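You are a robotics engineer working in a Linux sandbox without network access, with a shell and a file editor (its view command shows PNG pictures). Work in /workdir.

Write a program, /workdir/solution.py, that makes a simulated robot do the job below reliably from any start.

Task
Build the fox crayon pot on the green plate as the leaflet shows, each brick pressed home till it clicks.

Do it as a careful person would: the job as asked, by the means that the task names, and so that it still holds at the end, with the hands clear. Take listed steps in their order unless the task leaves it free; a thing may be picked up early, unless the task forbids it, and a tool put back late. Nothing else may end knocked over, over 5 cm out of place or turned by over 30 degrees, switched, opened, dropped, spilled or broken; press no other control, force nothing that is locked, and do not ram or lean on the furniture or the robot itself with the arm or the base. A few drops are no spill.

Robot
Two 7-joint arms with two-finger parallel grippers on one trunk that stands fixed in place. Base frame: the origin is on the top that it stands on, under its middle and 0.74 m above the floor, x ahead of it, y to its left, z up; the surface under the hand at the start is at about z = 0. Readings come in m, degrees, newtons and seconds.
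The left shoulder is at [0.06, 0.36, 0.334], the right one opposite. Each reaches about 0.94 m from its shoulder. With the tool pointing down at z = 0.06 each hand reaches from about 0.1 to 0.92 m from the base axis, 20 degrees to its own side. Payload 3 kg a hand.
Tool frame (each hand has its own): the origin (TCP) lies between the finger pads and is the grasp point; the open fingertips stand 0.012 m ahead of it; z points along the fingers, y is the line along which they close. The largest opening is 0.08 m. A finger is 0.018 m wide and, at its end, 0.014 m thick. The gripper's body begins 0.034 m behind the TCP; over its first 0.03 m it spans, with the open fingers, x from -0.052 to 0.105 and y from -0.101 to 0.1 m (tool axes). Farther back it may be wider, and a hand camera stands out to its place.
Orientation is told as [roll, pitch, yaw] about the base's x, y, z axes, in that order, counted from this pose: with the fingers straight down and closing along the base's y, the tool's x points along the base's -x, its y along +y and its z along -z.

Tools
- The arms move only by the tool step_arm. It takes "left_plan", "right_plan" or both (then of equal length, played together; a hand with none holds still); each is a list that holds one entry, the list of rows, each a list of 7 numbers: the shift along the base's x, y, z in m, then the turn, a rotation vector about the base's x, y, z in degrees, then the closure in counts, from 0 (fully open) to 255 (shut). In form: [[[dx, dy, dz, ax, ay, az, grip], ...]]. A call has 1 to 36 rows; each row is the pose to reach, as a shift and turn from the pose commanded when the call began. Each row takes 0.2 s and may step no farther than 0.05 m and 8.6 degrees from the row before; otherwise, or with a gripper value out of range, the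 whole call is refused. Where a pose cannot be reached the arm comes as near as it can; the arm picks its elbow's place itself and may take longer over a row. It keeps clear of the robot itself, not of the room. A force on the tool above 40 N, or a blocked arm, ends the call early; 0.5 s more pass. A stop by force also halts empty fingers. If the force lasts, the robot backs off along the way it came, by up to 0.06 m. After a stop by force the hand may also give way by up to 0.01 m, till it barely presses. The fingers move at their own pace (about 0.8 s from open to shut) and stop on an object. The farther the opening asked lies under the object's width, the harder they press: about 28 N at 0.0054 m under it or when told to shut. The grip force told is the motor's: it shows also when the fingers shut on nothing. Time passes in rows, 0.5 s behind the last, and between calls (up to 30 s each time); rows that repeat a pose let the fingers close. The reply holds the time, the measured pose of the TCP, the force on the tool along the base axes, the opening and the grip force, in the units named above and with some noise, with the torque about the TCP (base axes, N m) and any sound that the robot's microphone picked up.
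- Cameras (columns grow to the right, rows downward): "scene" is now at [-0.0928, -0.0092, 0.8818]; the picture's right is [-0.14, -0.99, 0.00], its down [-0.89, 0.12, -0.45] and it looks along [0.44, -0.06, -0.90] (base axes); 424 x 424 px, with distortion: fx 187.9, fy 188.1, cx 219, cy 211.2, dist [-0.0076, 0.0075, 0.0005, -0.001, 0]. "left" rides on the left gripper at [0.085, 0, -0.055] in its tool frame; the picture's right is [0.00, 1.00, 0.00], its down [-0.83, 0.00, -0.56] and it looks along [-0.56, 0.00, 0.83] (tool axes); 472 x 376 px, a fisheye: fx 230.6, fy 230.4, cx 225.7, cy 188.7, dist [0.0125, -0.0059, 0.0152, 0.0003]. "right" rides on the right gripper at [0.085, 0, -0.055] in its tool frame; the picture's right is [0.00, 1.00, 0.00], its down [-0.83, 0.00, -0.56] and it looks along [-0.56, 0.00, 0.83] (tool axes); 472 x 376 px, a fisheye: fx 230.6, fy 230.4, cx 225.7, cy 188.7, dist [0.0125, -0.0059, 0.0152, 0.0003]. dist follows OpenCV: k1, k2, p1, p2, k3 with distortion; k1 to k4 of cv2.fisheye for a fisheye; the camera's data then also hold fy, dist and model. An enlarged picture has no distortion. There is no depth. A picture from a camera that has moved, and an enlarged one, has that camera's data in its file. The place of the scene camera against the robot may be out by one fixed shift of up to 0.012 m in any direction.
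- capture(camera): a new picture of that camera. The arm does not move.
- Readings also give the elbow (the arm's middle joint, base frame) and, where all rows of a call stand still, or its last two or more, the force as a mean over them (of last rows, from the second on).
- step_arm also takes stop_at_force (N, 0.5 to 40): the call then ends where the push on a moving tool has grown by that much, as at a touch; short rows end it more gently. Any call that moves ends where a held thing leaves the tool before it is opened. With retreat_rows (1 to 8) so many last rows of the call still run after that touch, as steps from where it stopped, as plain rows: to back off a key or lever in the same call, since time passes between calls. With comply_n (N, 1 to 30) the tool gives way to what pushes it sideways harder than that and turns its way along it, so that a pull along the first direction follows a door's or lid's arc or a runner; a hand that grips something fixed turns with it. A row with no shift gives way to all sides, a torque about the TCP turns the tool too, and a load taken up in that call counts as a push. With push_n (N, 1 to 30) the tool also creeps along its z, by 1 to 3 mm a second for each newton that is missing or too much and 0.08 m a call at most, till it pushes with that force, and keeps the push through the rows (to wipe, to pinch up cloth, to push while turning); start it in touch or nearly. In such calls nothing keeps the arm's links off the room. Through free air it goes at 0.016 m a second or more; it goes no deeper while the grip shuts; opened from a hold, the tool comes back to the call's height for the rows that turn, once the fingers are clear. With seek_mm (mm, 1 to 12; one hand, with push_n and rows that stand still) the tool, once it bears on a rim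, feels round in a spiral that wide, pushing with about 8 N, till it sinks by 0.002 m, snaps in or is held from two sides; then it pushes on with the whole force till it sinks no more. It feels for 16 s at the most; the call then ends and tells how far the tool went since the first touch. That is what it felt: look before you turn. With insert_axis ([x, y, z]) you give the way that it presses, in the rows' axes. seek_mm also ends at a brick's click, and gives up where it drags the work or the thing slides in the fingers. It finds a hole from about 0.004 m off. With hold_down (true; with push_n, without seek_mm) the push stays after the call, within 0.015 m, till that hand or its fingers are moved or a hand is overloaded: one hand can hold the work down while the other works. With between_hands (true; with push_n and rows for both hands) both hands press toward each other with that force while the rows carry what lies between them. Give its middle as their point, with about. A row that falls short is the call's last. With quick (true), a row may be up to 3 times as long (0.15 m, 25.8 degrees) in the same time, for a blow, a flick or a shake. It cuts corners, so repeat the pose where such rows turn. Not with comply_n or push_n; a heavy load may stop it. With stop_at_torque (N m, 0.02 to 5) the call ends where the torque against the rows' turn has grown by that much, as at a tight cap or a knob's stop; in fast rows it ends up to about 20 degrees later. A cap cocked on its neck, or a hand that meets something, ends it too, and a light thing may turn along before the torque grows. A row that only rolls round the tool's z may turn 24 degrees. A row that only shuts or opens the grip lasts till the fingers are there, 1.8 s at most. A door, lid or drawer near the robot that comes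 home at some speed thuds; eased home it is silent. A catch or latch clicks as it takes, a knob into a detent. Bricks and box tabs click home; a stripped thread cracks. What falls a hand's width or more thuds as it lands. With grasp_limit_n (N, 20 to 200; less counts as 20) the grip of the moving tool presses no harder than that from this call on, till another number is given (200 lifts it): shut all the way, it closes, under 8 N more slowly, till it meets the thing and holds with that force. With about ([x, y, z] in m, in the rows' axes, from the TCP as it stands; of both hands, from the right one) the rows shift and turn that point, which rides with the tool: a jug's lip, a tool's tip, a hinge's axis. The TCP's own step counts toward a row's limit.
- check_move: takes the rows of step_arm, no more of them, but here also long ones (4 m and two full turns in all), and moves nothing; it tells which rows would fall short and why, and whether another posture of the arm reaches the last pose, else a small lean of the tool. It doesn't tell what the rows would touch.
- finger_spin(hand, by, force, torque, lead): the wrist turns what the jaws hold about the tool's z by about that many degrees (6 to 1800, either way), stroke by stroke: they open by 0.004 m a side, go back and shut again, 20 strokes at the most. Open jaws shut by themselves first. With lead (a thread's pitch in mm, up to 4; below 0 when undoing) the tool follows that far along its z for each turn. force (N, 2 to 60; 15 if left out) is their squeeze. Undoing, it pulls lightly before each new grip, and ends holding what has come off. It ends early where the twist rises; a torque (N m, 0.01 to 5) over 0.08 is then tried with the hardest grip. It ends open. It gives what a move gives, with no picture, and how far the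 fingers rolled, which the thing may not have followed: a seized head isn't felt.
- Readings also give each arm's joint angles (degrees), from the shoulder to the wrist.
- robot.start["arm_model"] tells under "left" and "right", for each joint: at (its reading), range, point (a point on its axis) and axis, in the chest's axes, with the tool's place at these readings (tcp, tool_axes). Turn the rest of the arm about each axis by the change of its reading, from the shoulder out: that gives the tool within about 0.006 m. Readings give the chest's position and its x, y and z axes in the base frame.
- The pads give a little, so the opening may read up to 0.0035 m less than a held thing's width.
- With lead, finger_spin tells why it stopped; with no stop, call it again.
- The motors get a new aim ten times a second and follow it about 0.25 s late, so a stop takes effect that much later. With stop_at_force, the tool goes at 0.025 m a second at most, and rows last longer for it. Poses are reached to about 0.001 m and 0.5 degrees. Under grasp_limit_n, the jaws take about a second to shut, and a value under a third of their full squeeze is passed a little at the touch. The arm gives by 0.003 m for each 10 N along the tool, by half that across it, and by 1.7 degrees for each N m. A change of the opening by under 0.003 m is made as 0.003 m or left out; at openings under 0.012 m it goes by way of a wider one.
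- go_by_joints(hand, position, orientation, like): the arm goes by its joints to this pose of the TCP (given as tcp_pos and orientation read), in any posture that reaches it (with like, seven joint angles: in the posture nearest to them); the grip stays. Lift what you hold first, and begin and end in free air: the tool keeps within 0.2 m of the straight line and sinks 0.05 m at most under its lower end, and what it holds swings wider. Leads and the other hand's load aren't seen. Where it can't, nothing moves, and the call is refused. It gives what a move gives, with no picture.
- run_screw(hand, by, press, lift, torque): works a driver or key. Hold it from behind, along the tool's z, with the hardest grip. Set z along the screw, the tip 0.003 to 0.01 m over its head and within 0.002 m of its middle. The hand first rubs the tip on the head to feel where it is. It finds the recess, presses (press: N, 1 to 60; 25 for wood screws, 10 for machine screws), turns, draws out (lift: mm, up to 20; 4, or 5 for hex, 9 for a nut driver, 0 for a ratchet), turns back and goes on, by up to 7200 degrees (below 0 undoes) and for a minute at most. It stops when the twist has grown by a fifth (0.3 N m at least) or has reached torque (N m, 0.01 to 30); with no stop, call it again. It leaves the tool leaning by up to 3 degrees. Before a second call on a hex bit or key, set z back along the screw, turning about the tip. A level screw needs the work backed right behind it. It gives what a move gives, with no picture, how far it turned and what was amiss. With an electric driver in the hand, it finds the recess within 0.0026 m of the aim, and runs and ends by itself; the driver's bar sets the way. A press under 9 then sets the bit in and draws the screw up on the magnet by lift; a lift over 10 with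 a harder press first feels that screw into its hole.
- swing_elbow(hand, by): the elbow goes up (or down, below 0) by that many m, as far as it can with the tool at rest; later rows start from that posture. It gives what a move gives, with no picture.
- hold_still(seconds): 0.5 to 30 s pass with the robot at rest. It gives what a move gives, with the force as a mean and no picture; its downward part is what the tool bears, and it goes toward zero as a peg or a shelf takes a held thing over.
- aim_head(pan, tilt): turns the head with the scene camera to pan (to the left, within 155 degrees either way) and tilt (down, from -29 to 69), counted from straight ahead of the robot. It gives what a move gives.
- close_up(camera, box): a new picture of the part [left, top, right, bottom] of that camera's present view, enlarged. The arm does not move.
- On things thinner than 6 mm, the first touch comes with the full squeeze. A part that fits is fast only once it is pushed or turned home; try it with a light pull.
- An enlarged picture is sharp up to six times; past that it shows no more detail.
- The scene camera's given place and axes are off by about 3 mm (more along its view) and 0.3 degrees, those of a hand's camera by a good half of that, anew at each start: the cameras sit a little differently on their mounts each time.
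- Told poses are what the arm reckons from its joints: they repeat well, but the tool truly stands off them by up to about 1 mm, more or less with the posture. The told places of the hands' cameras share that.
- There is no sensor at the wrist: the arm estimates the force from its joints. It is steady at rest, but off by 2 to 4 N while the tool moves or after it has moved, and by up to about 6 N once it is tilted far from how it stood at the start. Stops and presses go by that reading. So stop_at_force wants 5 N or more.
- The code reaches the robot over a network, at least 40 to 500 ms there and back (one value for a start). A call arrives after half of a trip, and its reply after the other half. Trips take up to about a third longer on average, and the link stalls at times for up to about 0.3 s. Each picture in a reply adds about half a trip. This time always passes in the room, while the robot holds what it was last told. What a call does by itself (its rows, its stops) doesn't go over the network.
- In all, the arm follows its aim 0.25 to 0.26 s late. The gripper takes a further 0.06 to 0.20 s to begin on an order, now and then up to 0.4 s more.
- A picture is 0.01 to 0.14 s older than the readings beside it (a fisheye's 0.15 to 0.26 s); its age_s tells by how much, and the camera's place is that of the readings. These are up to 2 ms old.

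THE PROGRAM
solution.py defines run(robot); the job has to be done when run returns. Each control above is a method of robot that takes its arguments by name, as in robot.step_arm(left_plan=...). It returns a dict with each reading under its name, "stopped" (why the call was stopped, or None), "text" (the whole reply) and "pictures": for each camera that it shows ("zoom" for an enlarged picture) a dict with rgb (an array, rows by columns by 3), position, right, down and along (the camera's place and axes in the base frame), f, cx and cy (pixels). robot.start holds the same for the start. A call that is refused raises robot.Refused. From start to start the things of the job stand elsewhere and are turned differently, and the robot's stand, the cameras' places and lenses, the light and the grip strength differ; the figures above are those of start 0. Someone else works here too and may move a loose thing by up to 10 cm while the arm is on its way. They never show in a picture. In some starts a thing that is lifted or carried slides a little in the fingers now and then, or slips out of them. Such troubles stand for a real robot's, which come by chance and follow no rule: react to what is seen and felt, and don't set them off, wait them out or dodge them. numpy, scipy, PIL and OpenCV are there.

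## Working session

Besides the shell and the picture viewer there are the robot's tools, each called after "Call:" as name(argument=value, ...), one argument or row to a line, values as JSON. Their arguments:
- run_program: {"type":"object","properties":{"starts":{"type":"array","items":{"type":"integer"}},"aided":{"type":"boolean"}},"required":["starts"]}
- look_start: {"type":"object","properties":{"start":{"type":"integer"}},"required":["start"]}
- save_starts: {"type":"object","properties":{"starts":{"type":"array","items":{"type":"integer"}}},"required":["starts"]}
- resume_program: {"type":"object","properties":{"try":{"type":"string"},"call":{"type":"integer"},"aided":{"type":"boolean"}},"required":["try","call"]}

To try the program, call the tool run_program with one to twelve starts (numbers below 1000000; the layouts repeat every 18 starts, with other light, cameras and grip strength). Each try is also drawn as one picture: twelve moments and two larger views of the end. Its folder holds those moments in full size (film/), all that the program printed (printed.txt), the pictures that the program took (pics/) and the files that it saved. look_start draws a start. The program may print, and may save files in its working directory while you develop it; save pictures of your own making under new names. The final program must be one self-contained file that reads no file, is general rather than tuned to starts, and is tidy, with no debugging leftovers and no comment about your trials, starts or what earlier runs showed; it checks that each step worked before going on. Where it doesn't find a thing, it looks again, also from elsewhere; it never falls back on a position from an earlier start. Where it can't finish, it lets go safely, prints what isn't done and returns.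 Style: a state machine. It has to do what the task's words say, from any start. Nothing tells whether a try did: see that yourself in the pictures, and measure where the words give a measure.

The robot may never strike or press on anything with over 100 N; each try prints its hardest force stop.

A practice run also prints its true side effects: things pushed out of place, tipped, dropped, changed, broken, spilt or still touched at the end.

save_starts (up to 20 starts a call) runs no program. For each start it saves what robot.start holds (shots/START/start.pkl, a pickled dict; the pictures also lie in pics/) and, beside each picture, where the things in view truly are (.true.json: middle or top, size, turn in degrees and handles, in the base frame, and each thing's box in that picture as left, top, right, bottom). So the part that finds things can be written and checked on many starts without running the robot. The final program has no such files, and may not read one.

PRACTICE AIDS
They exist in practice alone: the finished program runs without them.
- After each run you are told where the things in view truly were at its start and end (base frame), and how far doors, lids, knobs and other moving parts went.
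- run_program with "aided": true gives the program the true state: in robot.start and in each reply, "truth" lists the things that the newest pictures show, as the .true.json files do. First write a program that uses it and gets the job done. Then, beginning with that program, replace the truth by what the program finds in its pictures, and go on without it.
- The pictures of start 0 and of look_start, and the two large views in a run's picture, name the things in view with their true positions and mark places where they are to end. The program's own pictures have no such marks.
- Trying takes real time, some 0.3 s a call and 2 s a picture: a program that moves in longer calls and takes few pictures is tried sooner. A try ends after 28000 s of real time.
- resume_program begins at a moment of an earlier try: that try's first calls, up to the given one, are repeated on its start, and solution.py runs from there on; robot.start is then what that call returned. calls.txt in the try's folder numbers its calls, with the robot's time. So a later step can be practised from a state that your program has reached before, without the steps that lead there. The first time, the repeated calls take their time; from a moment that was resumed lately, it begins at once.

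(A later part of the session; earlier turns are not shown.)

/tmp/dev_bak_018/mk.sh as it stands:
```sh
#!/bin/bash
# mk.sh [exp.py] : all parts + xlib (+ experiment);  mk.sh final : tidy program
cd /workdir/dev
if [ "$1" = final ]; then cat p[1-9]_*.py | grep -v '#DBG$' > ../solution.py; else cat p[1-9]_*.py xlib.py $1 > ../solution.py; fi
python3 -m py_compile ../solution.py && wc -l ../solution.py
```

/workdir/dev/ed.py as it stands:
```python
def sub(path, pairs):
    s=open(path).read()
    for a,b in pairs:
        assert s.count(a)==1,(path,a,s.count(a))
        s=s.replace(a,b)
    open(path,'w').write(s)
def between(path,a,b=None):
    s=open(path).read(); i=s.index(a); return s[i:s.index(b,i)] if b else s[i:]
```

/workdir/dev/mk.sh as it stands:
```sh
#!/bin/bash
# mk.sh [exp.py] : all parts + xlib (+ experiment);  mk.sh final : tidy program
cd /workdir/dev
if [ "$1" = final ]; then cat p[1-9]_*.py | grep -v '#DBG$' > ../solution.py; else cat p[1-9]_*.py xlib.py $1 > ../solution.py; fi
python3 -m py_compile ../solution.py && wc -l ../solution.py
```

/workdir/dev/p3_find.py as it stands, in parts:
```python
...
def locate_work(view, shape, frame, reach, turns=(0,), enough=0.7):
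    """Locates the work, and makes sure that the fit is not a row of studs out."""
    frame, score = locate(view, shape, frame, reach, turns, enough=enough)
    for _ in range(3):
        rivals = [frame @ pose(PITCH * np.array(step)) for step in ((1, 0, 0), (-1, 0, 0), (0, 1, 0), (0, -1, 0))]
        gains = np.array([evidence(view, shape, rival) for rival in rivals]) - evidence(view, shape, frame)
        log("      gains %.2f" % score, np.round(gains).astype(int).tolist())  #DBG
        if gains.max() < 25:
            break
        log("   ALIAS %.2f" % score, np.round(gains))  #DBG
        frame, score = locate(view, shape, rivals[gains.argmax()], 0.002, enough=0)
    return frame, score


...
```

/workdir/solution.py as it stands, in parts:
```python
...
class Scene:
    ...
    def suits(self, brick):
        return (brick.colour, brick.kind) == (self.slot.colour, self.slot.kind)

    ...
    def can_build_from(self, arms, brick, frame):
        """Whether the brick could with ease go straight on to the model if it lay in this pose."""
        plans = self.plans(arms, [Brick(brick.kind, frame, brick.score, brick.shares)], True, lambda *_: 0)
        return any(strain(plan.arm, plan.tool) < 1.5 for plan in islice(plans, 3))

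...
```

Call:
run_program(
  starts=[38,37,41],
)

```text
start 38: the program ran to its end; ended at 313 s after 217 calls; force stops 0; side effects: none; picture: runs/031_start38/film.png
truly, at the start (base frame, m): green base plate middle [0.37, 0.087, 0.005], turned -92.0 degrees; white two-by-four brick middle [0.46, -0.097, 0.018], turned -102.0 degrees; white two-by-two brick middle [0.319, -0.31, 0.018], turned -136.0 degrees; white two-by-two brick middle [0.266, -0.033, 0.015], turned -17.0 degrees; orange two-by-two brick middle [0.389, -0.086, 0.018], turned -24.0 degrees; orange two-by-four brick middle [0.455, -0.189, 0.018], turned -69.0 degrees; orange two-by-four brick middle [0.318, 0.274, 0.018], turned -91.0 degrees; orange two-by-four brick middle [0.378, -0.175, 0.018], turned -88.0 degrees; orange two-by-four brick middle [0.235, 0.336, 0.018], turned 45.0 degrees; orange two-by-four brick middle [0.246, 0.258, 0.018], turned -164.0 degrees; orange two-by-four brick middle [0.316, -0.17, 0.018], turned -67.0 degrees; black round brick middle [0.439, 0.26, 0.018], turned 33.0 degrees; orange two-by-two brick middle [0.432, 0.325, 0.018], turned 36.0 degrees; orange two-by-four brick middle [0.304, 0.378, 0.018], turned 87.0 degrees; orange two-by-four brick middle [0.38, 0.303, 0.018], turned 93.0 degrees; orange two-by-two brick middle [0.227, -0.235, 0.018], turned 81.0 degrees
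truly, at the end (base frame, m): green base plate middle [0.372, 0.088, 0.005], turned -92.0 degrees; white two-by-four brick middle [0.34, 0.089, 0.018], turned 178.0 degrees; white two-by-two brick middle [0.355, 0.056, 0.018], turned -92.0 degrees; white two-by-two brick middle [0.357, 0.12, 0.018], turned -2.0 degrees; orange two-by-two brick middle [0.389, 0.119, 0.018], turned 88.0 degrees; orange two-by-four brick middle [0.455, -0.189, 0.018], turned -69.0 degrees; orange two-by-four brick middle [0.318, 0.274, 0.018], turned -91.0 degrees; orange two-by-four brick middle [0.378, -0.175, 0.018], turned -88.0 degrees; orange two-by-four brick middle [0.235, 0.336, 0.018], turned 45.0 degrees; orange two-by-four brick middle [0.246, 0.258, 0.018], turned -164.0 degrees; orange two-by-four brick middle [0.182, 0.047, 0.012], turned -107.0 degrees; black round brick middle [0.439, 0.26, 0.018], turned 33.0 degrees; orange two-by-two brick middle [0.432, 0.325, 0.018], turned 36.0 degrees; orange two-by-four brick middle [0.304, 0.378, 0.018], turned 87.0 degrees; orange two-by-four brick middle [0.38, 0.303, 0.018], turned 93.0 degrees; orange two-by-two brick middle [0.227, -0.235, 0.018], turned 81.0 degrees
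Stopped: end of test. Not done: step 4: orange long brick at studs (6, 6), and the 15 bricks after it.

start 37: the program ran to its end; ended at 311 s after 223 calls; force stops 0; side effects: none; picture: runs/031_start37/film.png
truly, at the start (base frame, m): green base plate middle [0.278, 0.03, 0.005], turned 120.0 degrees; white two-by-four brick middle [0.353, -0.171, 0.018], turned 63.0 degrees; white two-by-two brick middle [0.472, -0.199, 0.018], turned -114.0 degrees; white two-by-two brick middle [0.169, -0.236, 0.012], turned -150.0 degrees; orange two-by-two brick middle [0.46, -0.362, 0.018], turned -63.0 degrees; orange two-by-four brick middle [0.443, -0.13, 0.018], turned 133.0 degrees; orange two-by-four brick middle [0.295, 0.184, 0.018], turned 103.0 degrees; orange two-by-four brick middle [0.348, -0.28, 0.018], turned 116.0 degrees; orange two-by-four brick middle [0.453, 0.221, 0.018], turned -84.0 degrees; orange two-by-four brick middle [0.224, 0.212, 0.018], turned 173.0 degrees; orange two-by-four brick middle [0.471, -0.277, 0.018], turned -92.0 degrees; black round brick middle [0.468, 0.347, 0.018], turned -161.0 degrees; orange two-by-two brick middle [0.287, 0.354, 0.018], turned -114.0 degrees; orange two-by-four brick middle [0.262, 0.416, 0.018], turned -174.0 degrees; orange two-by-four brick middle [0.373, 0.259, 0.018], turned 90.0 degrees; orange two-by-two brick middle [0.261, -0.363, 0.018], turned 15.0 degrees
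truly, at the end (base frame, m): green base plate middle [0.279, 0.033, 0.005], turned 120.0 degrees; white two-by-four brick middle [0.252, 0.017, 0.018], turned 30.0 degrees; white two-by-two brick middle [0.249, 0.053, 0.018], turned -150.0 degrees; white two-by-two brick middle [0.282, -0.003, 0.018], turned -60.0 degrees; orange two-by-two brick middle [0.277, 0.069, 0.018], turned -60.0 degrees; orange two-by-four brick middle [0.443, -0.13, 0.018], turned 133.0 degrees; orange two-by-four brick middle [0.422, 0.075, 0.012], turned 142.0 degrees; orange two-by-four brick middle [0.348, -0.28, 0.018], turned 116.0 degrees; orange two-by-four brick middle [0.453, 0.221, 0.018], turned -84.0 degrees; orange two-by-four brick middle [0.224, 0.212, 0.018], turned 173.0 degrees; orange two-by-four brick middle [0.471, -0.277, 0.018], turned -92.0 degrees; black round brick middle [0.468, 0.347, 0.018], turned -161.0 degrees; orange two-by-two brick middle [0.287, 0.354, 0.018], turned -114.0 degrees; orange two-by-four brick middle [0.262, 0.416, 0.018], turned -174.0 degrees; orange two-by-four brick middle [0.373, 0.259, 0.018], turned 90.0 degrees; orange two-by-two brick middle [0.261, -0.363, 0.018], turned 15.0 degrees
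Stopped: end of test. Not done: step 4: orange long brick at studs (6, 6), and the 15 bricks after it.

start 41: the program ran to its end; ended at 353 s after 231 calls; force stops 0; side effects: none; picture: runs/031_start41/film.png
truly, at the start (base frame, m): green base plate middle [0.358, -0.061, 0.005], turned -153.0 degrees; white two-by-four brick middle [0.334, -0.38, 0.018], turned -52.0 degrees; white two-by-two brick middle [0.41, -0.423, 0.018], turned -108.0 degrees; white two-by-two brick middle [0.106, -0.216, 0.012], turned 92.0 degrees; orange two-by-two brick middle [0.355, -0.222, 0.018], turned -89.0 degrees; orange two-by-four brick middle [0.214, -0.408, 0.018], turned 6.0 degrees; orange two-by-four brick middle [0.472, 0.275, 0.018], turned -82.0 degrees; orange two-by-four brick middle [0.354, -0.3, 0.018], turned -89.0 degrees; orange two-by-four brick middle [0.293, 0.224, 0.018], turned 64.0 degrees; orange two-by-four brick middle [0.21, 0.162, 0.017], turned 115.0 degrees; orange two-by-four brick middle [0.432, -0.313, 0.018], turned -112.0 degrees; black round brick middle [0.416, 0.312, 0.018], turned -160.0 degrees; orange two-by-two brick middle [0.438, 0.193, 0.018], turned 105.0 degrees; orange two-by-four brick middle [0.316, 0.33, 0.018], turned -88.0 degrees; orange two-by-four brick middle [0.306, 0.131, 0.018], turned 86.0 degrees; orange two-by-two brick middle [0.25, -0.346, 0.018], turned 66.0 degrees
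truly, at the end (base frame, m): green base plate middle [0.362, -0.065, 0.005], turned -153.0 degrees; white two-by-four brick middle [0.334, -0.079, 0.018], turned -153.0 degrees; white two-by-two brick middle [0.334, -0.043, 0.018], turned -64.0 degrees; white two-by-two brick middle [0.362, -0.101, 0.018], turned -63.0 degrees; orange two-by-two brick middle [0.362, -0.029, 0.018], turned -154.0 degrees; orange two-by-four brick middle [0.214, -0.408, 0.018], turned 6.0 degrees; orange two-by-four brick middle [0.472, 0.275, 0.018], turned -82.0 degrees; orange two-by-four brick middle [0.354, -0.3, 0.018], turned -89.0 degrees; orange two-by-four brick middle [0.293, 0.224, 0.018], turned 64.0 degrees; orange two-by-four brick middle [0.21, 0.162, 0.017], turned 115.0 degrees; orange two-by-four brick middle [0.432, -0.313, 0.018], turned -112.0 degrees; black round brick middle [0.416, 0.312, 0.018], turned -160.0 degrees; orange two-by-two brick middle [0.438, 0.193, 0.018], turned 105.0 degrees; orange two-by-four brick middle [0.316, 0.33, 0.018], turned -88.0 degrees; orange two-by-four brick middle [0.18, -0.029, 0.012], turned 111.0 degrees; orange two-by-two brick middle [0.25, -0.346, 0.018], turned 66.0 degrees
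Stopped: end of test. Not done: step 4: orange long brick at studs (6, 6), and the 15 bricks after it.
```

```bash
cd /workdir; for r in 38 37 41; do echo == $r; grep -E "RESULT" runs/031_start$r/log.txt | sed 's/RESULT //; s/  */ /g; s/\.//g' | tr '\n' ';'; echo; echo -n "alias gains: "; grep gains runs/031_start$r/log.txt | python3 -c "
import sys,re
m=[max(eval(l[l.index('['):])) for l in sys.stdin]
print(sorted(x for x in m if x>=25),'| kept:',sorted(x for x in m if x<25)[::-1][:14])"; done
```

```text
== 38
enter [-0 1];enter [-0 1];enter [-0 0];enter [-0 0];enter [0 0];enter [ 0 -0];enter [-0 -0];enter [-0 -0];enter [ 0 -0];enter [-0 -0];enter [-1 -1];enter [-0 -1];enter [-0 -0];enter [-1 -1];enter [-1 -1];
alias gains: [193, 193, 196, 202, 206, 207, 215, 233, 256, 259, 272, 285] | kept: [-4, -46, -79, -103, -112, -130, -146, -152, -156, -158, -167, -175, -176, -178]
== 37
enter [1 0];enter [1 0];enter [0 0];enter [0 0];enter [1 0];enter [-0 0];enter [-1 -0];enter [-0 -0];enter [-0 -0];enter [-1 -0];enter [ 1 -0];enter [ 1 -0];enter [ 0 -0];enter [ 1 -0];enter [ 1 -0];
alias gains: [161, 203, 235, 240, 270, 275, 279, 282, 289, 299, 305, 314] | kept: [-13, -23, -50, -65, -132, -133, -134, -134, -147, -153, -155, -161, -168, -171]
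== 41
enter [0 0];enter [ 0 -0];enter [ 0 -0];enter [ 0 -0];enter [0 0];enter [ 0 -0];enter [-0 -0];enter [-0 -0];enter [ 0 -0];enter [-0 -0];enter [-0 0];enter [-0 0];enter [-0 0];enter [-0 -0];enter [0 0];
alias gains: [154, 199, 206, 220, 221, 222, 252, 262, 278, 283, 294, 300] | kept: [-94, -108, -111, -122, -135, -136, -155, -160, -165, -165, -166, -168, -169, -170]
```

```bash
cd /workdir/dev; sed -i 's/if gains.max() < 25:/if gains.max() < 50:/' p3_find.py; ./mk.sh final; awk 'length>120' ../solution.py
```

```text
2000 ../solution.py
        handy = (spot for spot in spots if scene.suits(brick) and scene.can_build_from(self.arms, brick, spot @ self.held))
```

```bash
cd /workdir/dev; python3 - <<'E'
from ed import *
sub('p6_job.py',[("        handy = (spot for spot in spots if scene.suits(brick) and scene.can_build_from(self.arms, brick, spot @ self.held))\n",
"        handy = (spot for spot in spots\n                 if scene.suits(brick) and scene.can_build_from(self.arms, brick, spot @ self.held))\n")])
E
./mk.sh final; cp ../solution.py bak/final_032.py
```

```text
2001 ../solution.py
```

Call:
run_program(
  starts=[8,9,10,11,12,13,14,15,16,17],
)

```text
start 8: the program ran to its end; ended at 951 s after 603 calls; force stops 0; side effects: none; picture: runs/032_start8/film.png
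truly, at the start (base frame, m): green base plate middle [0.345, -0.061, 0.005], turned -86.0 degrees; white two-by-four brick middle [0.311, -0.431, 0.018], turned 89.0 degrees; white two-by-two brick middle [0.324, -0.332, 0.018], turned 146.0 degrees; white two-by-two brick middle [0.212, -0.273, 0.018], turned -96.0 degrees; orange two-by-two brick middle [0.442, -0.42, 0.018], turned -133.0 degrees; orange two-by-four brick middle [0.385, -0.404, 0.018], turned 96.0 degrees; orange two-by-four brick middle [0.411, 0.107, 0.018], turned -45.0 degrees; orange two-by-four brick middle [0.407, -0.31, 0.018], turned -139.0 degrees; orange two-by-four brick middle [0.314, 0.072, 0.018], turned 173.0 degrees; orange two-by-four brick middle [0.23, 0.098, 0.018], turned 123.0 degrees; orange two-by-four brick middle [0.43, -0.222, 0.018], turned 41.0 degrees; black round brick middle [0.378, 0.298, 0.018], turned -86.0 degrees; orange two-by-two brick middle [0.318, 0.206, 0.018], turned -91.0 degrees; orange two-by-four brick middle [0.316, 0.284, 0.018], turned -88.0 degrees; orange two-by-four brick middle [0.438, 0.235, 0.018], turned 97.0 degrees; orange two-by-two brick middle [0.233, -0.442, 0.018], turned 66.0 degrees
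truly, at the end (base frame, m): green base plate middle [0.351, -0.063, 0.005], turned -87.0 degrees; white two-by-four brick middle [0.319, -0.064, 0.018], turned -177.0 degrees; white two-by-two brick middle [0.333, -0.032, 0.018], turned -177.0 degrees; white two-by-two brick middle [0.336, -0.096, 0.018], turned 3.0 degrees; orange two-by-two brick middle [0.365, -0.03, 0.057], turned -177.0 degrees; orange two-by-four brick middle [0.384, -0.093, 0.057], turned 3.0 degrees; orange two-by-four brick middle [0.398, -0.044, 0.018], turned -87.0 degrees; orange two-by-four brick middle [0.399, -0.076, 0.037], turned -87.0 degrees; orange two-by-four brick middle [0.384, -0.093, 0.018], turned 3.0 degrees; orange two-by-four brick middle [0.352, -0.095, 0.037], turned 3.0 degrees; orange two-by-four brick middle [0.381, -0.029, 0.037], turned 3.0 degrees; black round brick middle [0.303, -0.065, 0.037], turned -177.0 degrees; orange two-by-two brick middle [0.365, -0.03, 0.018], turned -177.0 degrees; orange two-by-four brick middle [0.398, -0.044, 0.057], turned -87.0 degrees; orange two-by-four brick middle [0.334, -0.048, 0.037], turned 93.0 degrees; orange two-by-two brick middle [0.335, -0.064, 0.057], turned -87.0 degrees
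The fox crayon pot is built.

start 9: the program ran to its end; ended at 1073 s after 685 calls; force stops 0; side effects: none; picture: runs/032_start9/film.png
truly, at the start (base frame, m): green base plate middle [0.283, -0.058, 0.005], turned 90.0 degrees; white two-by-four brick middle [0.317, -0.221, 0.018], turned 87.0 degrees; white two-by-two brick middle [0.321, -0.423, 0.018], turned 81.0 degrees; white two-by-two brick middle [0.26, -0.185, 0.018], turned -11.0 degrees; orange two-by-two brick middle [0.337, -0.306, 0.018], turned -100.0 degrees; orange two-by-four brick middle [0.465, -0.194, 0.018], turned 93.0 degrees; orange two-by-four brick middle [0.323, 0.161, 0.018], turned -90.0 degrees; orange two-by-four brick middle [0.439, -0.366, 0.018], turned -57.0 degrees; orange two-by-four brick middle [0.212, 0.237, 0.017], turned 45.0 degrees; orange two-by-four brick middle [0.205, 0.155, 0.016], turned -34.0 degrees; orange two-by-four brick middle [0.215, -0.324, 0.018], turned 162.0 degrees; black round brick middle [0.457, 0.173, 0.018], turned -98.0 degrees; orange two-by-two brick middle [0.391, 0.121, 0.018], turned -86.0 degrees; orange two-by-four brick middle [0.293, 0.254, 0.018], turned -128.0 degrees; orange two-by-four brick middle [0.384, 0.19, 0.018], turned 94.0 degrees; orange two-by-two brick middle [0.246, -0.389, 0.018], turned -87.0 degrees
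truly, at the end (base frame, m): green base plate middle [0.294, -0.058, 0.005], turned 90.0 degrees; white two-by-four brick middle [0.262, -0.058, 0.018], turned 180.0 degrees; white two-by-two brick middle [0.278, -0.09, 0.018], turned 180.0 degrees; white two-by-two brick middle [0.278, -0.026, 0.018], turned 0.0 degrees; orange two-by-two brick middle [0.31, -0.026, 0.018], turned 0.0 degrees; orange two-by-four brick middle [0.326, -0.09, 0.057], turned 180.0 degrees; orange two-by-four brick middle [0.326, -0.09, 0.018], turned 0.0 degrees; orange two-by-four brick middle [0.294, -0.09, 0.037], turned 0.0 degrees; orange two-by-four brick middle [0.342, -0.042, 0.057], turned 90.0 degrees; orange two-by-four brick middle [0.278, -0.042, 0.037], turned -90.0 degrees; orange two-by-four brick middle [0.342, -0.074, 0.037], turned -90.0 degrees; black round brick middle [0.246, -0.058, 0.037], turned 90.0 degrees; orange two-by-two brick middle [0.31, -0.026, 0.057], turned 90.0 degrees; orange two-by-four brick middle [0.326, -0.026, 0.037], turned 180.0 degrees; orange two-by-four brick middle [0.342, -0.042, 0.018], turned 90.0 degrees; orange two-by-two brick middle [0.278, -0.058, 0.057], turned 0.0 degrees
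The fox crayon pot is built.

start 10: the program ran to its end; ended at 358 s after 251 calls; force stops 0; side effects: none; picture: runs/032_start10/film.png
truly, at the start (base frame, m): green base plate middle [0.354, -0.029, 0.005], turned -12.0 degrees; white two-by-four brick middle [0.417, -0.172, 0.018], turned 8.0 degrees; white two-by-two brick middle [0.406, -0.228, 0.018], turned -128.0 degrees; white two-by-two brick middle [0.089, -0.246, 0.012], turned 127.0 degrees; orange two-by-two brick middle [0.344, -0.286, 0.018], turned 105.0 degrees; orange two-by-four brick middle [0.273, -0.184, 0.018], turned -160.0 degrees; orange two-by-four brick middle [0.362, 0.129, 0.018], turned -19.0 degrees; orange two-by-four brick middle [0.261, -0.415, 0.018], turned -101.0 degrees; orange two-by-four brick middle [0.178, 0.198, 0.018], turned 46.0 degrees; orange two-by-four brick middle [0.414, 0.228, 0.018], turned 53.0 degrees; orange two-by-four brick middle [0.267, -0.308, 0.018], turned -90.0 degrees; black round brick middle [0.254, 0.187, 0.018], turned 4.0 degrees; orange two-by-two brick middle [0.268, 0.251, 0.018], turned -91.0 degrees; orange two-by-four brick middle [0.294, 0.323, 0.018], turned -84.0 degrees; orange two-by-four brick middle [0.33, 0.202, 0.018], turned 93.0 degrees; orange two-by-two brick middle [0.196, -0.33, 0.018], turned -116.0 degrees
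truly, at the end (base frame, m): green base plate middle [0.356, -0.026, 0.005], turned -12.0 degrees; white two-by-four brick middle [0.325, -0.02, 0.018], turned 168.0 degrees; white two-by-two brick middle [0.347, 0.008, 0.018], turned -102.0 degrees; white two-by-two brick middle [0.089, -0.246, 0.012], turned 127.0 degrees; orange two-by-two brick middle [0.344, -0.286, 0.018], turned 105.0 degrees; orange two-by-four brick middle [0.273, -0.184, 0.018], turned -160.0 degrees; orange two-by-four brick middle [0.362, 0.129, 0.018], turned -19.0 degrees; orange two-by-four brick middle [0.261, -0.415, 0.018], turned -101.0 degrees; orange two-by-four brick middle [0.178, 0.198, 0.018], turned 46.0 degrees; orange two-by-four brick middle [0.414, 0.228, 0.018], turned 53.0 degrees; orange two-by-four brick middle [0.267, -0.308, 0.018], turned -90.0 degrees; black round brick middle [0.254, 0.187, 0.018], turned 4.0 degrees; orange two-by-two brick middle [0.268, 0.251, 0.018], turned -91.0 degrees; orange two-by-four brick middle [0.294, 0.323, 0.018], turned -84.0 degrees; orange two-by-four brick middle [0.33, 0.202, 0.018], turned 93.0 degrees; orange two-by-two brick middle [0.196, -0.33, 0.018], turned -116.0 degrees
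Stopped: finding the brick did not work in 3 tries. Not done: step 3: white square brick at studs (6, 3), and the 17 bricks after it.

start 11: the program ran to its end; ended at 820 s after 504 calls; force stops 0; side effects: none; picture: runs/032_start11/film.png
truly, at the start (base frame, m): green base plate middle [0.282, -0.02, 0.005], turned 169.0 degrees; white two-by-four brick middle [0.326, -0.394, 0.018], turned 75.0 degrees; white two-by-two brick middle [0.318, -0.304, 0.018], turned 99.0 degrees; white two-by-two brick middle [0.203, -0.212, 0.015], turned -90.0 degrees; orange two-by-two brick middle [0.443, -0.179, 0.018], turned 107.0 degrees; orange two-by-four brick middle [0.388, -0.398, 0.018], turned 79.0 degrees; orange two-by-four brick middle [0.438, 0.259, 0.018], turned 67.0 degrees; orange two-by-four brick middle [0.473, -0.336, 0.018], turned 147.0 degrees; orange two-by-four brick middle [0.263, 0.275, 0.018], turned 89.0 degrees; orange two-by-four brick middle [0.222, 0.172, 0.018], turned 156.0 degrees; orange two-by-four brick middle [0.448, -0.252, 0.018], turned -158.0 degrees; black round brick middle [0.214, 0.282, 0.015], turned -174.0 degrees; orange two-by-two brick middle [0.379, 0.127, 0.018], turned 36.0 degrees; orange two-by-four brick middle [0.331, 0.356, 0.018], turned -11.0 degrees; orange two-by-four brick middle [0.458, 0.162, 0.018], turned 167.0 degrees; orange two-by-two brick middle [0.359, -0.182, 0.018], turned 81.0 degrees
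truly, at the end (base frame, m): green base plate middle [0.286, -0.019, 0.005], turned 168.0 degrees; white two-by-four brick middle [0.255, -0.013, 0.018], turned 168.0 degrees; white two-by-two brick middle [0.277, 0.015, 0.018], turned 78.0 degrees; white two-by-two brick middle [0.264, -0.047, 0.018], turned -102.0 degrees; orange two-by-two brick middle [0.443, -0.179, 0.018], turned 107.0 degrees; orange two-by-four brick middle [0.274, 0.0, 0.037], turned 78.0 degrees; orange two-by-four brick middle [0.337, -0.013, 0.018], turned 78.0 degrees; orange two-by-four brick middle [0.324, 0.006, 0.037], turned -12.0 degrees; orange two-by-four brick middle [0.263, 0.275, 0.018], turned 89.0 degrees; orange two-by-four brick middle [0.33, -0.045, 0.037], turned 78.0 degrees; orange two-by-four brick middle [0.28, -0.05, 0.037], turned -12.0 degrees; black round brick middle [0.214, 0.282, 0.015], turned -174.0 degrees; orange two-by-two brick middle [0.379, 0.127, 0.018], turned 36.0 degrees; orange two-by-four brick middle [0.331, 0.356, 0.018], turned -11.0 degrees; orange two-by-four brick middle [0.311, -0.057, 0.018], turned -12.0 degrees; orange two-by-two brick middle [0.309, 0.009, 0.018], turned 168.0 degrees
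Stopped: gripping the brick did not work in 14 tries. Not done: step 7: black round brick at studs (4, 1), and the 9 bricks after it.

start 12: the program ran to its end; ended at 927 s after 638 calls; force stops 1, the hardest at 40 N; side effects: none; picture: runs/032_start12/film.png
truly, at the start (base frame, m): green base plate middle [0.392, 0.077, 0.005], turned -31.0 degrees; white two-by-four brick middle [0.364, -0.072, 0.018], turned -93.0 degrees; white two-by-two brick middle [0.208, -0.296, 0.016], turned 27.0 degrees; white two-by-two brick middle [0.123, -0.188, 0.012], turned 78.0 degrees; orange two-by-two brick middle [0.451, -0.08, 0.018], turned 174.0 degrees; orange two-by-four brick middle [0.429, -0.295, 0.018], turned 14.0 degrees; orange two-by-four brick middle [0.392, 0.244, 0.018], turned 179.0 degrees; orange two-by-four brick middle [0.468, -0.196, 0.018], turned -125.0 degrees; orange two-by-four brick middle [0.333, 0.293, 0.018], turned 8.0 degrees; orange two-by-four brick middle [0.26, 0.271, 0.018], turned 93.0 degrees; orange two-by-four brick middle [0.317, -0.208, 0.018], turned -90.0 degrees; black round brick middle [0.362, 0.455, 0.018], turned -81.0 degrees; orange two-by-two brick middle [0.467, 0.257, 0.018], turned 59.0 degrees; orange two-by-four brick middle [0.378, 0.385, 0.018], turned -145.0 degrees; orange two-by-four brick middle [0.463, 0.343, 0.018], turned 6.0 degrees; orange two-by-two brick middle [0.271, -0.281, 0.018], turned 113.0 degrees
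truly, at the end (base frame, m): green base plate middle [0.401, 0.081, 0.005], turned -31.0 degrees; white two-by-four brick middle [0.374, 0.098, 0.018], turned -31.0 degrees; white two-by-two brick middle [0.371, 0.062, 0.018], turned 59.0 degrees; white two-by-two brick middle [0.404, 0.117, 0.018], turned 59.0 degrees; orange two-by-two brick middle [0.432, 0.101, 0.057], turned 149.0 degrees; orange two-by-four brick middle [0.435, 0.043, 0.037], turned 59.0 degrees; orange two-by-four brick middle [0.413, 0.038, 0.018], turned 149.0 degrees; orange two-by-four brick middle [0.445, 0.093, 0.037], turned -31.0 degrees; orange two-by-four brick middle [0.451, 0.071, 0.018], turned -121.0 degrees; orange two-by-four brick middle [0.451, 0.071, 0.057], turned 59.0 degrees; orange two-by-four brick middle [0.396, 0.103, 0.037], turned -121.0 degrees; black round brick middle [0.36, 0.106, 0.037], turned -121.0 degrees; orange two-by-two brick middle [0.431, 0.101, 0.018], turned 59.0 degrees; orange two-by-four brick middle [0.413, 0.038, 0.057], turned 149.0 degrees; orange two-by-four brick middle [0.385, 0.054, 0.037], turned -31.0 degrees; orange two-by-two brick middle [0.388, 0.09, 0.057], turned 150.0 degrees
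The fox crayon pot is built.

start 13: the program ran to its end; ended at 883 s after 608 calls; force stops 2, the hardest at 40 N; side effects: none; picture: runs/032_start13/film.png
truly, at the start (base frame, m): green base plate middle [0.351, 0.062, 0.005], turned -155.0 degrees; white two-by-four brick middle [0.319, -0.113, 0.018], turned 89.0 degrees; white two-by-two brick middle [0.228, -0.302, 0.018], turned 163.0 degrees; white two-by-two brick middle [0.226, -0.053, 0.018], turned -10.0 degrees; orange two-by-two brick middle [0.371, -0.126, 0.018], turned 36.0 degrees; orange two-by-four brick middle [0.423, -0.328, 0.018], turned 79.0 degrees; orange two-by-four brick middle [0.33, 0.276, 0.018], turned -93.0 degrees; orange two-by-four brick middle [0.386, -0.256, 0.018], turned 171.0 degrees; orange two-by-four brick middle [0.366, 0.453, 0.018], turned 88.0 degrees; orange two-by-four brick middle [0.231, 0.287, 0.018], turned -37.0 degrees; orange two-by-four brick middle [0.301, -0.313, 0.018], turned -172.0 degrees; black round brick middle [0.4, 0.373, 0.018], turned -159.0 degrees; orange two-by-two brick middle [0.296, 0.373, 0.018], turned -91.0 degrees; orange two-by-four brick middle [0.457, 0.279, 0.018], turned 50.0 degrees; orange two-by-four brick middle [0.392, 0.303, 0.018], turned 91.0 degrees; orange two-by-two brick middle [0.234, -0.233, 0.018], turned -139.0 degrees
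truly, at the end (base frame, m): green base plate middle [0.362, 0.064, 0.005], turned -156.0 degrees; white two-by-four brick middle [0.333, 0.051, 0.018], turned 24.0 degrees; white two-by-two brick middle [0.36, 0.028, 0.018], turned -66.0 degrees; white two-by-two brick middle [0.334, 0.087, 0.018], turned 24.0 degrees; orange two-by-two brick middle [0.364, 0.1, 0.018], turned 24.0 degrees; orange two-by-four brick middle [0.412, 0.069, 0.037], turned 114.0 degrees; orange two-by-four brick middle [0.399, 0.098, 0.018], turned -66.0 degrees; orange two-by-four brick middle [0.378, 0.106, 0.037], turned -156.0 degrees; orange two-by-four brick middle [0.341, 0.072, 0.037], turned 114.0 degrees; orange two-by-four brick middle [0.399, 0.098, 0.057], turned -66.0 degrees; orange two-by-four brick middle [0.404, 0.048, 0.057], turned -156.0 degrees; black round brick middle [0.318, 0.045, 0.037], turned 114.0 degrees; orange two-by-two brick middle [0.364, 0.1, 0.057], turned 114.0 degrees; orange two-by-four brick middle [0.404, 0.048, 0.018], turned 24.0 degrees; orange two-by-four brick middle [0.375, 0.035, 0.037], turned 24.0 degrees; orange two-by-two brick middle [0.348, 0.058, 0.057], turned -66.0 degrees
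The fox crayon pot is built.

start 14: the program ran to its end; ended at 862 s after 557 calls; force stops 0; side effects: none; picture: runs/032_start14/film.png
truly, at the start (base frame, m): green base plate middle [0.29, 0.045, 0.005], turned -81.0 degrees; white two-by-four brick middle [0.331, -0.119, 0.018], turned 88.0 degrees; white two-by-two brick middle [0.254, -0.304, 0.018], turned -139.0 degrees; white two-by-two brick middle [0.14, -0.21, 0.012], turned -157.0 degrees; orange two-by-two brick middle [0.39, -0.232, 0.018], turned 153.0 degrees; orange two-by-four brick middle [0.421, -0.326, 0.018], turned -53.0 degrees; orange two-by-four brick middle [0.465, 0.361, 0.018], turned -48.0 degrees; orange two-by-four brick middle [0.44, -0.179, 0.018], turned -175.0 degrees; orange two-by-four brick middle [0.381, 0.466, 0.018], turned -92.0 degrees; orange two-by-four brick middle [0.32, 0.215, 0.018], turned -134.0 degrees; orange two-by-four brick middle [0.328, -0.215, 0.018], turned -91.0 degrees; black round brick middle [0.386, 0.368, 0.018], turned 144.0 degrees; orange two-by-two brick middle [0.264, 0.445, 0.018], turned -2.0 degrees; orange two-by-four brick middle [0.315, 0.43, 0.018], turned -88.0 degrees; orange two-by-four brick middle [0.382, 0.289, 0.018], turned -91.0 degrees; orange two-by-two brick middle [0.444, -0.1, 0.018], turned 82.0 degrees
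truly, at the end (base frame, m): green base plate middle [0.304, 0.043, 0.005], turned -80.0 degrees; white two-by-four brick middle [0.272, 0.037, 0.018], turned 10.0 degrees; white two-by-two brick middle [0.282, 0.072, 0.018], turned -80.0 degrees; white two-by-two brick middle [0.293, 0.008, 0.018], turned -80.0 degrees; orange two-by-two brick middle [0.314, 0.077, 0.057], turned -80.0 degrees; orange two-by-four brick middle [0.33, 0.079, 0.037], turned 10.0 degrees; orange two-by-four brick middle [0.348, 0.066, 0.018], turned -80.0 degrees; orange two-by-four brick middle [0.285, 0.056, 0.037], turned -80.0 degrees; orange two-by-four brick middle [0.354, 0.035, 0.037], turned -80.0 degrees; orange two-by-four brick middle [0.34, 0.016, 0.018], turned -170.0 degrees; orange two-by-four brick middle [0.309, 0.011, 0.037], turned -171.0 degrees; black round brick middle [0.256, 0.035, 0.037], turned 100.0 degrees; orange two-by-two brick middle [0.288, 0.04, 0.057], turned -80.0 degrees; orange two-by-four brick middle [0.348, 0.066, 0.057], turned -80.0 degrees; orange two-by-four brick middle [0.34, 0.016, 0.057], turned -170.0 degrees; orange two-by-two brick middle [0.314, 0.077, 0.018], turned 10.0 degrees
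The fox crayon pot is built.

start 15: the program ran to its end; ended at 1066 s after 649 calls; force stops 2, the hardest at 53 N; side effects: none; picture: runs/032_start15/film.png
truly, at the start (base frame, m): green base plate middle [0.338, 0.176, 0.005], turned 101.0 degrees; white two-by-four brick middle [0.323, -0.098, 0.018], turned 99.0 degrees; white two-by-two brick middle [0.473, -0.162, 0.018], turned 100.0 degrees; white two-by-two brick middle [0.125, -0.038, 0.012], turned -119.0 degrees; orange two-by-two brick middle [0.336, -0.221, 0.018], turned -71.0 degrees; orange two-by-four brick middle [0.468, 0.024, 0.018], turned 33.0 degrees; orange two-by-four brick middle [0.386, 0.329, 0.018], turned 79.0 degrees; orange two-by-four brick middle [0.43, -0.056, 0.018], turned 79.0 degrees; orange two-by-four brick middle [0.259, 0.489, 0.018], turned 90.0 degrees; orange two-by-four brick middle [0.256, 0.394, 0.018], turned 85.0 degrees; orange two-by-four brick middle [0.404, -0.198, 0.018], turned -70.0 degrees; black round brick middle [0.384, 0.561, 0.018], turned -89.0 degrees; orange two-by-two brick middle [0.207, 0.499, 0.016], turned 151.0 degrees; orange two-by-four brick middle [0.32, 0.551, 0.018], turned -91.0 degrees; orange two-by-four brick middle [0.423, 0.412, 0.018], turned 131.0 degrees; orange two-by-two brick middle [0.235, -0.181, 0.018], turned 72.0 degrees
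truly, at the end (base frame, m): green base plate middle [0.35, 0.177, 0.005], turned 102.0 degrees; white two-by-four brick middle [0.318, 0.171, 0.018], turned 12.0 degrees; white two-by-two brick middle [0.341, 0.143, 0.018], turned 102.0 degrees; orange two-by-four brick middle [0.393, 0.203, 0.018], turned 102.0 degrees; orange two-by-four brick middle [0.388, 0.152, 0.018], turned -168.0 degrees; orange two-by-four brick middle [0.356, 0.146, 0.037], turned 12.0 degrees; orange two-by-four brick middle [0.388, 0.152, 0.057], turned 12.0 degrees; orange two-by-four brick middle [0.394, 0.203, 0.057], turned 102.0 degrees; orange two-by-four brick middle [0.4, 0.171, 0.037], turned -78.0 degrees; black round brick middle [0.303, 0.167, 0.037], turned 102.0 degrees; orange two-by-two brick middle [0.334, 0.174, 0.057], turned 102.0 degrees; orange two-by-four brick middle [0.375, 0.215, 0.037], turned 12.0 degrees; orange two-by-four brick middle [0.331, 0.19, 0.037], turned 102.0 degrees; orange two-by-two brick middle [0.359, 0.212, 0.057], turned -168.0 degrees; blue round brick middle [0.328, 0.205, 0.057], turned -168.0 degrees; blue round brick middle [0.341, 0.143, 0.057], turned 102.0 degrees
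The fox crayon pot is built.

start 16: the program ran to its end; ended at 948 s after 587 calls; force stops 3, the hardest at 43 N; side effects: none; picture: runs/032_start16/film.png
truly, at the start (base frame, m): green base plate middle [0.391, 0.152, 0.005], turned -7.0 degrees; white two-by-four brick middle [0.319, -0.013, 0.018], turned 89.0 degrees; white two-by-two brick middle [0.206, -0.18, 0.016], turned 65.0 degrees; white two-by-two brick middle [0.113, -0.07, 0.012], turned -47.0 degrees; orange two-by-two brick middle [0.382, -0.195, 0.018], turned -77.0 degrees; orange two-by-four brick middle [0.372, -0.114, 0.018], turned -154.0 degrees; orange two-by-four brick middle [0.463, 0.334, 0.018], turned 174.0 degrees; orange two-by-four brick middle [0.453, -0.05, 0.018], turned 57.0 degrees; orange two-by-four brick middle [0.211, 0.565, 0.017], turned -62.0 degrees; orange two-by-four brick middle [0.474, 0.447, 0.018], turned -159.0 degrees; orange two-by-four brick middle [0.27, -0.121, 0.018], turned 10.0 degrees; black round brick middle [0.366, 0.566, 0.018], turned -87.0 degrees; orange two-by-two brick middle [0.265, 0.452, 0.018], turned 104.0 degrees; orange two-by-four brick middle [0.318, 0.35, 0.018], turned 65.0 degrees; orange two-by-four brick middle [0.387, 0.336, 0.018], turned -88.0 degrees; orange two-by-two brick middle [0.273, -0.203, 0.018], turned -175.0 degrees
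truly, at the end (base frame, m): green base plate middle [0.402, 0.161, 0.005], turned -8.0 degrees; white two-by-four brick middle [0.37, 0.165, 0.018], turned 172.0 degrees; white two-by-two brick middle [0.381, 0.131, 0.018], turned 82.0 degrees; white two-by-two brick middle [0.39, 0.195, 0.018], turned -98.0 degrees; orange two-by-four brick middle [0.451, 0.17, 0.018], turned -98.0 degrees; orange two-by-four brick middle [0.388, 0.179, 0.037], turned 82.0 degrees; orange two-by-four brick middle [0.429, 0.125, 0.018], turned 172.0 degrees; orange two-by-four brick middle [0.451, 0.17, 0.057], turned -98.0 degrees; orange two-by-four brick middle [0.447, 0.138, 0.037], turned 82.0 degrees; orange two-by-four brick middle [0.397, 0.129, 0.037], turned 172.0 degrees; black round brick middle [0.354, 0.168, 0.037], turned -98.0 degrees; orange two-by-two brick middle [0.386, 0.163, 0.057], turned -8.0 degrees; orange two-by-four brick middle [0.429, 0.124, 0.057], turned 172.0 degrees; orange two-by-four brick middle [0.438, 0.188, 0.037], turned -8.0 degrees; orange two-by-two brick middle [0.422, 0.19, 0.057], turned -98.0 degrees; blue round brick middle [0.391, 0.195, 0.057], turned 82.0 degrees
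The fox crayon pot is built.

start 17: the program ran to its end; ended at 897 s after 617 calls; force stops 4, the hardest at 66 N; side effects: none; picture: runs/032_start17/film.png
truly, at the start (base frame, m): green base plate middle [0.273, 0.177, 0.005], turned -164.0 degrees; white two-by-four brick middle [0.319, -0.013, 0.018], turned 89.0 degrees; white two-by-two brick middle [0.226, -0.13, 0.018], turned -34.0 degrees; white two-by-two brick middle [0.225, -0.063, 0.018], turned -78.0 degrees; orange two-by-two brick middle [0.466, -0.02, 0.018], turned -90.0 degrees; orange two-by-four brick middle [0.384, 0.0, 0.018], turned 149.0 degrees; orange two-by-four brick middle [0.318, 0.374, 0.018], turned -91.0 degrees; orange two-by-four brick middle [0.462, -0.106, 0.018], turned 117.0 degrees; orange two-by-four brick middle [0.206, 0.492, 0.016], turned -177.0 degrees; orange two-by-four brick middle [0.237, 0.402, 0.018], turned -68.0 degrees; orange two-by-four brick middle [0.341, -0.109, 0.018], turned 125.0 degrees; black round brick middle [0.343, 0.493, 0.018], turned -175.0 degrees; orange two-by-two brick middle [0.471, 0.423, 0.018], turned -1.0 degrees; orange two-by-four brick middle [0.44, 0.549, 0.018], turned -60.0 degrees; orange two-by-four brick middle [0.38, 0.403, 0.018], turned 93.0 degrees; orange two-by-two brick middle [0.338, -0.194, 0.018], turned -163.0 degrees
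truly, at the end (base frame, m): green base plate middle [0.287, 0.186, 0.005], turned -163.0 degrees; white two-by-four brick middle [0.256, 0.176, 0.018], turned -163.0 degrees; white two-by-two brick middle [0.28, 0.15, 0.018], turned 17.0 degrees; orange two-by-two brick middle [0.293, 0.221, 0.018], turned 17.0 degrees; orange two-by-four brick middle [0.326, 0.164, 0.018], turned -163.0 degrees; orange two-by-four brick middle [0.337, 0.184, 0.037], turned -74.0 degrees; orange two-by-four brick middle [0.296, 0.155, 0.037], turned -163.0 degrees; orange two-by-four brick middle [0.328, 0.215, 0.057], turned 107.0 degrees; orange two-by-four brick middle [0.326, 0.164, 0.057], turned -163.0 degrees; orange two-by-four brick middle [0.328, 0.215, 0.018], turned 107.0 degrees; black round brick middle [0.241, 0.172, 0.037], turned 17.0 degrees; orange two-by-two brick middle [0.271, 0.181, 0.057], turned -73.0 degrees; orange two-by-four brick middle [0.267, 0.196, 0.037], turned -73.0 degrees; orange two-by-four brick middle [0.308, 0.225, 0.037], turned -163.0 degrees; orange two-by-two brick middle [0.293, 0.221, 0.057], turned -73.0 degrees; blue round brick middle [0.262, 0.212, 0.057], turned 107.0 degrees
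The fox crayon pot is built.
```

```bash
cd /workdir; ls; ls dev; ls runs | tail -30; wc -l dev/p*.py; cat dev/mk.sh
```

```text
__pycache__
dev
pics
runs
shots
solution.py
start0
an.sh
b1.py
b10.py
b11.py
b12.py
b13.py
b2.py
b3.py
b4.py
b5.py
b6.py
b7.py
b8.py
b9.py
bak
e1.py
e2.py
e3.py
e4.py
e5.py
e6.py
ed.py
exp_alias.py
exp_drop.py
exp_hold.py
exp_plate.py
layouts.pkl
lib0.py
mk.sh
mont.py
p1_geometry.py
p2_fit.py
p3_find.py
p4_arm.py
p5_plan.py
p6_job.py
sab.sh
t.py
x1.py
x2.py
x3.py
x4.py
xlib.py
025_start7
026_start18
026_start22
026_start7
027_start21
027_start24
027_start5
028_start39
029_start39
030_start36
030_start37
030_start38
030_start39
030_start40
030_start41
030_start42
030_start43
031_start37
031_start38
031_start41
032_start10
032_start11
032_start12
032_start13
032_start14
032_start15
032_start16
032_start17
032_start8
032_start9
   281 dev/p1_geometry.py
   217 dev/p2_fit.py
   335 dev/p3_find.py
   218 dev/p4_arm.py
   341 dev/p5_plan.py
   645 dev/p6_job.py
  2037 total
#!/bin/bash
# mk.sh [exp.py] : all parts + xlib (+ experiment);  mk.sh final : tidy program
cd /workdir/dev
if [ "$1" = final ]; then cat p[1-9]_*.py | grep -v '#DBG$' > ../solution.py; else cat p[1-9]_*.py xlib.py $1 > ../solution.py; fi
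python3 -m py_compile ../solution.py && wc -l ../solution.py
```

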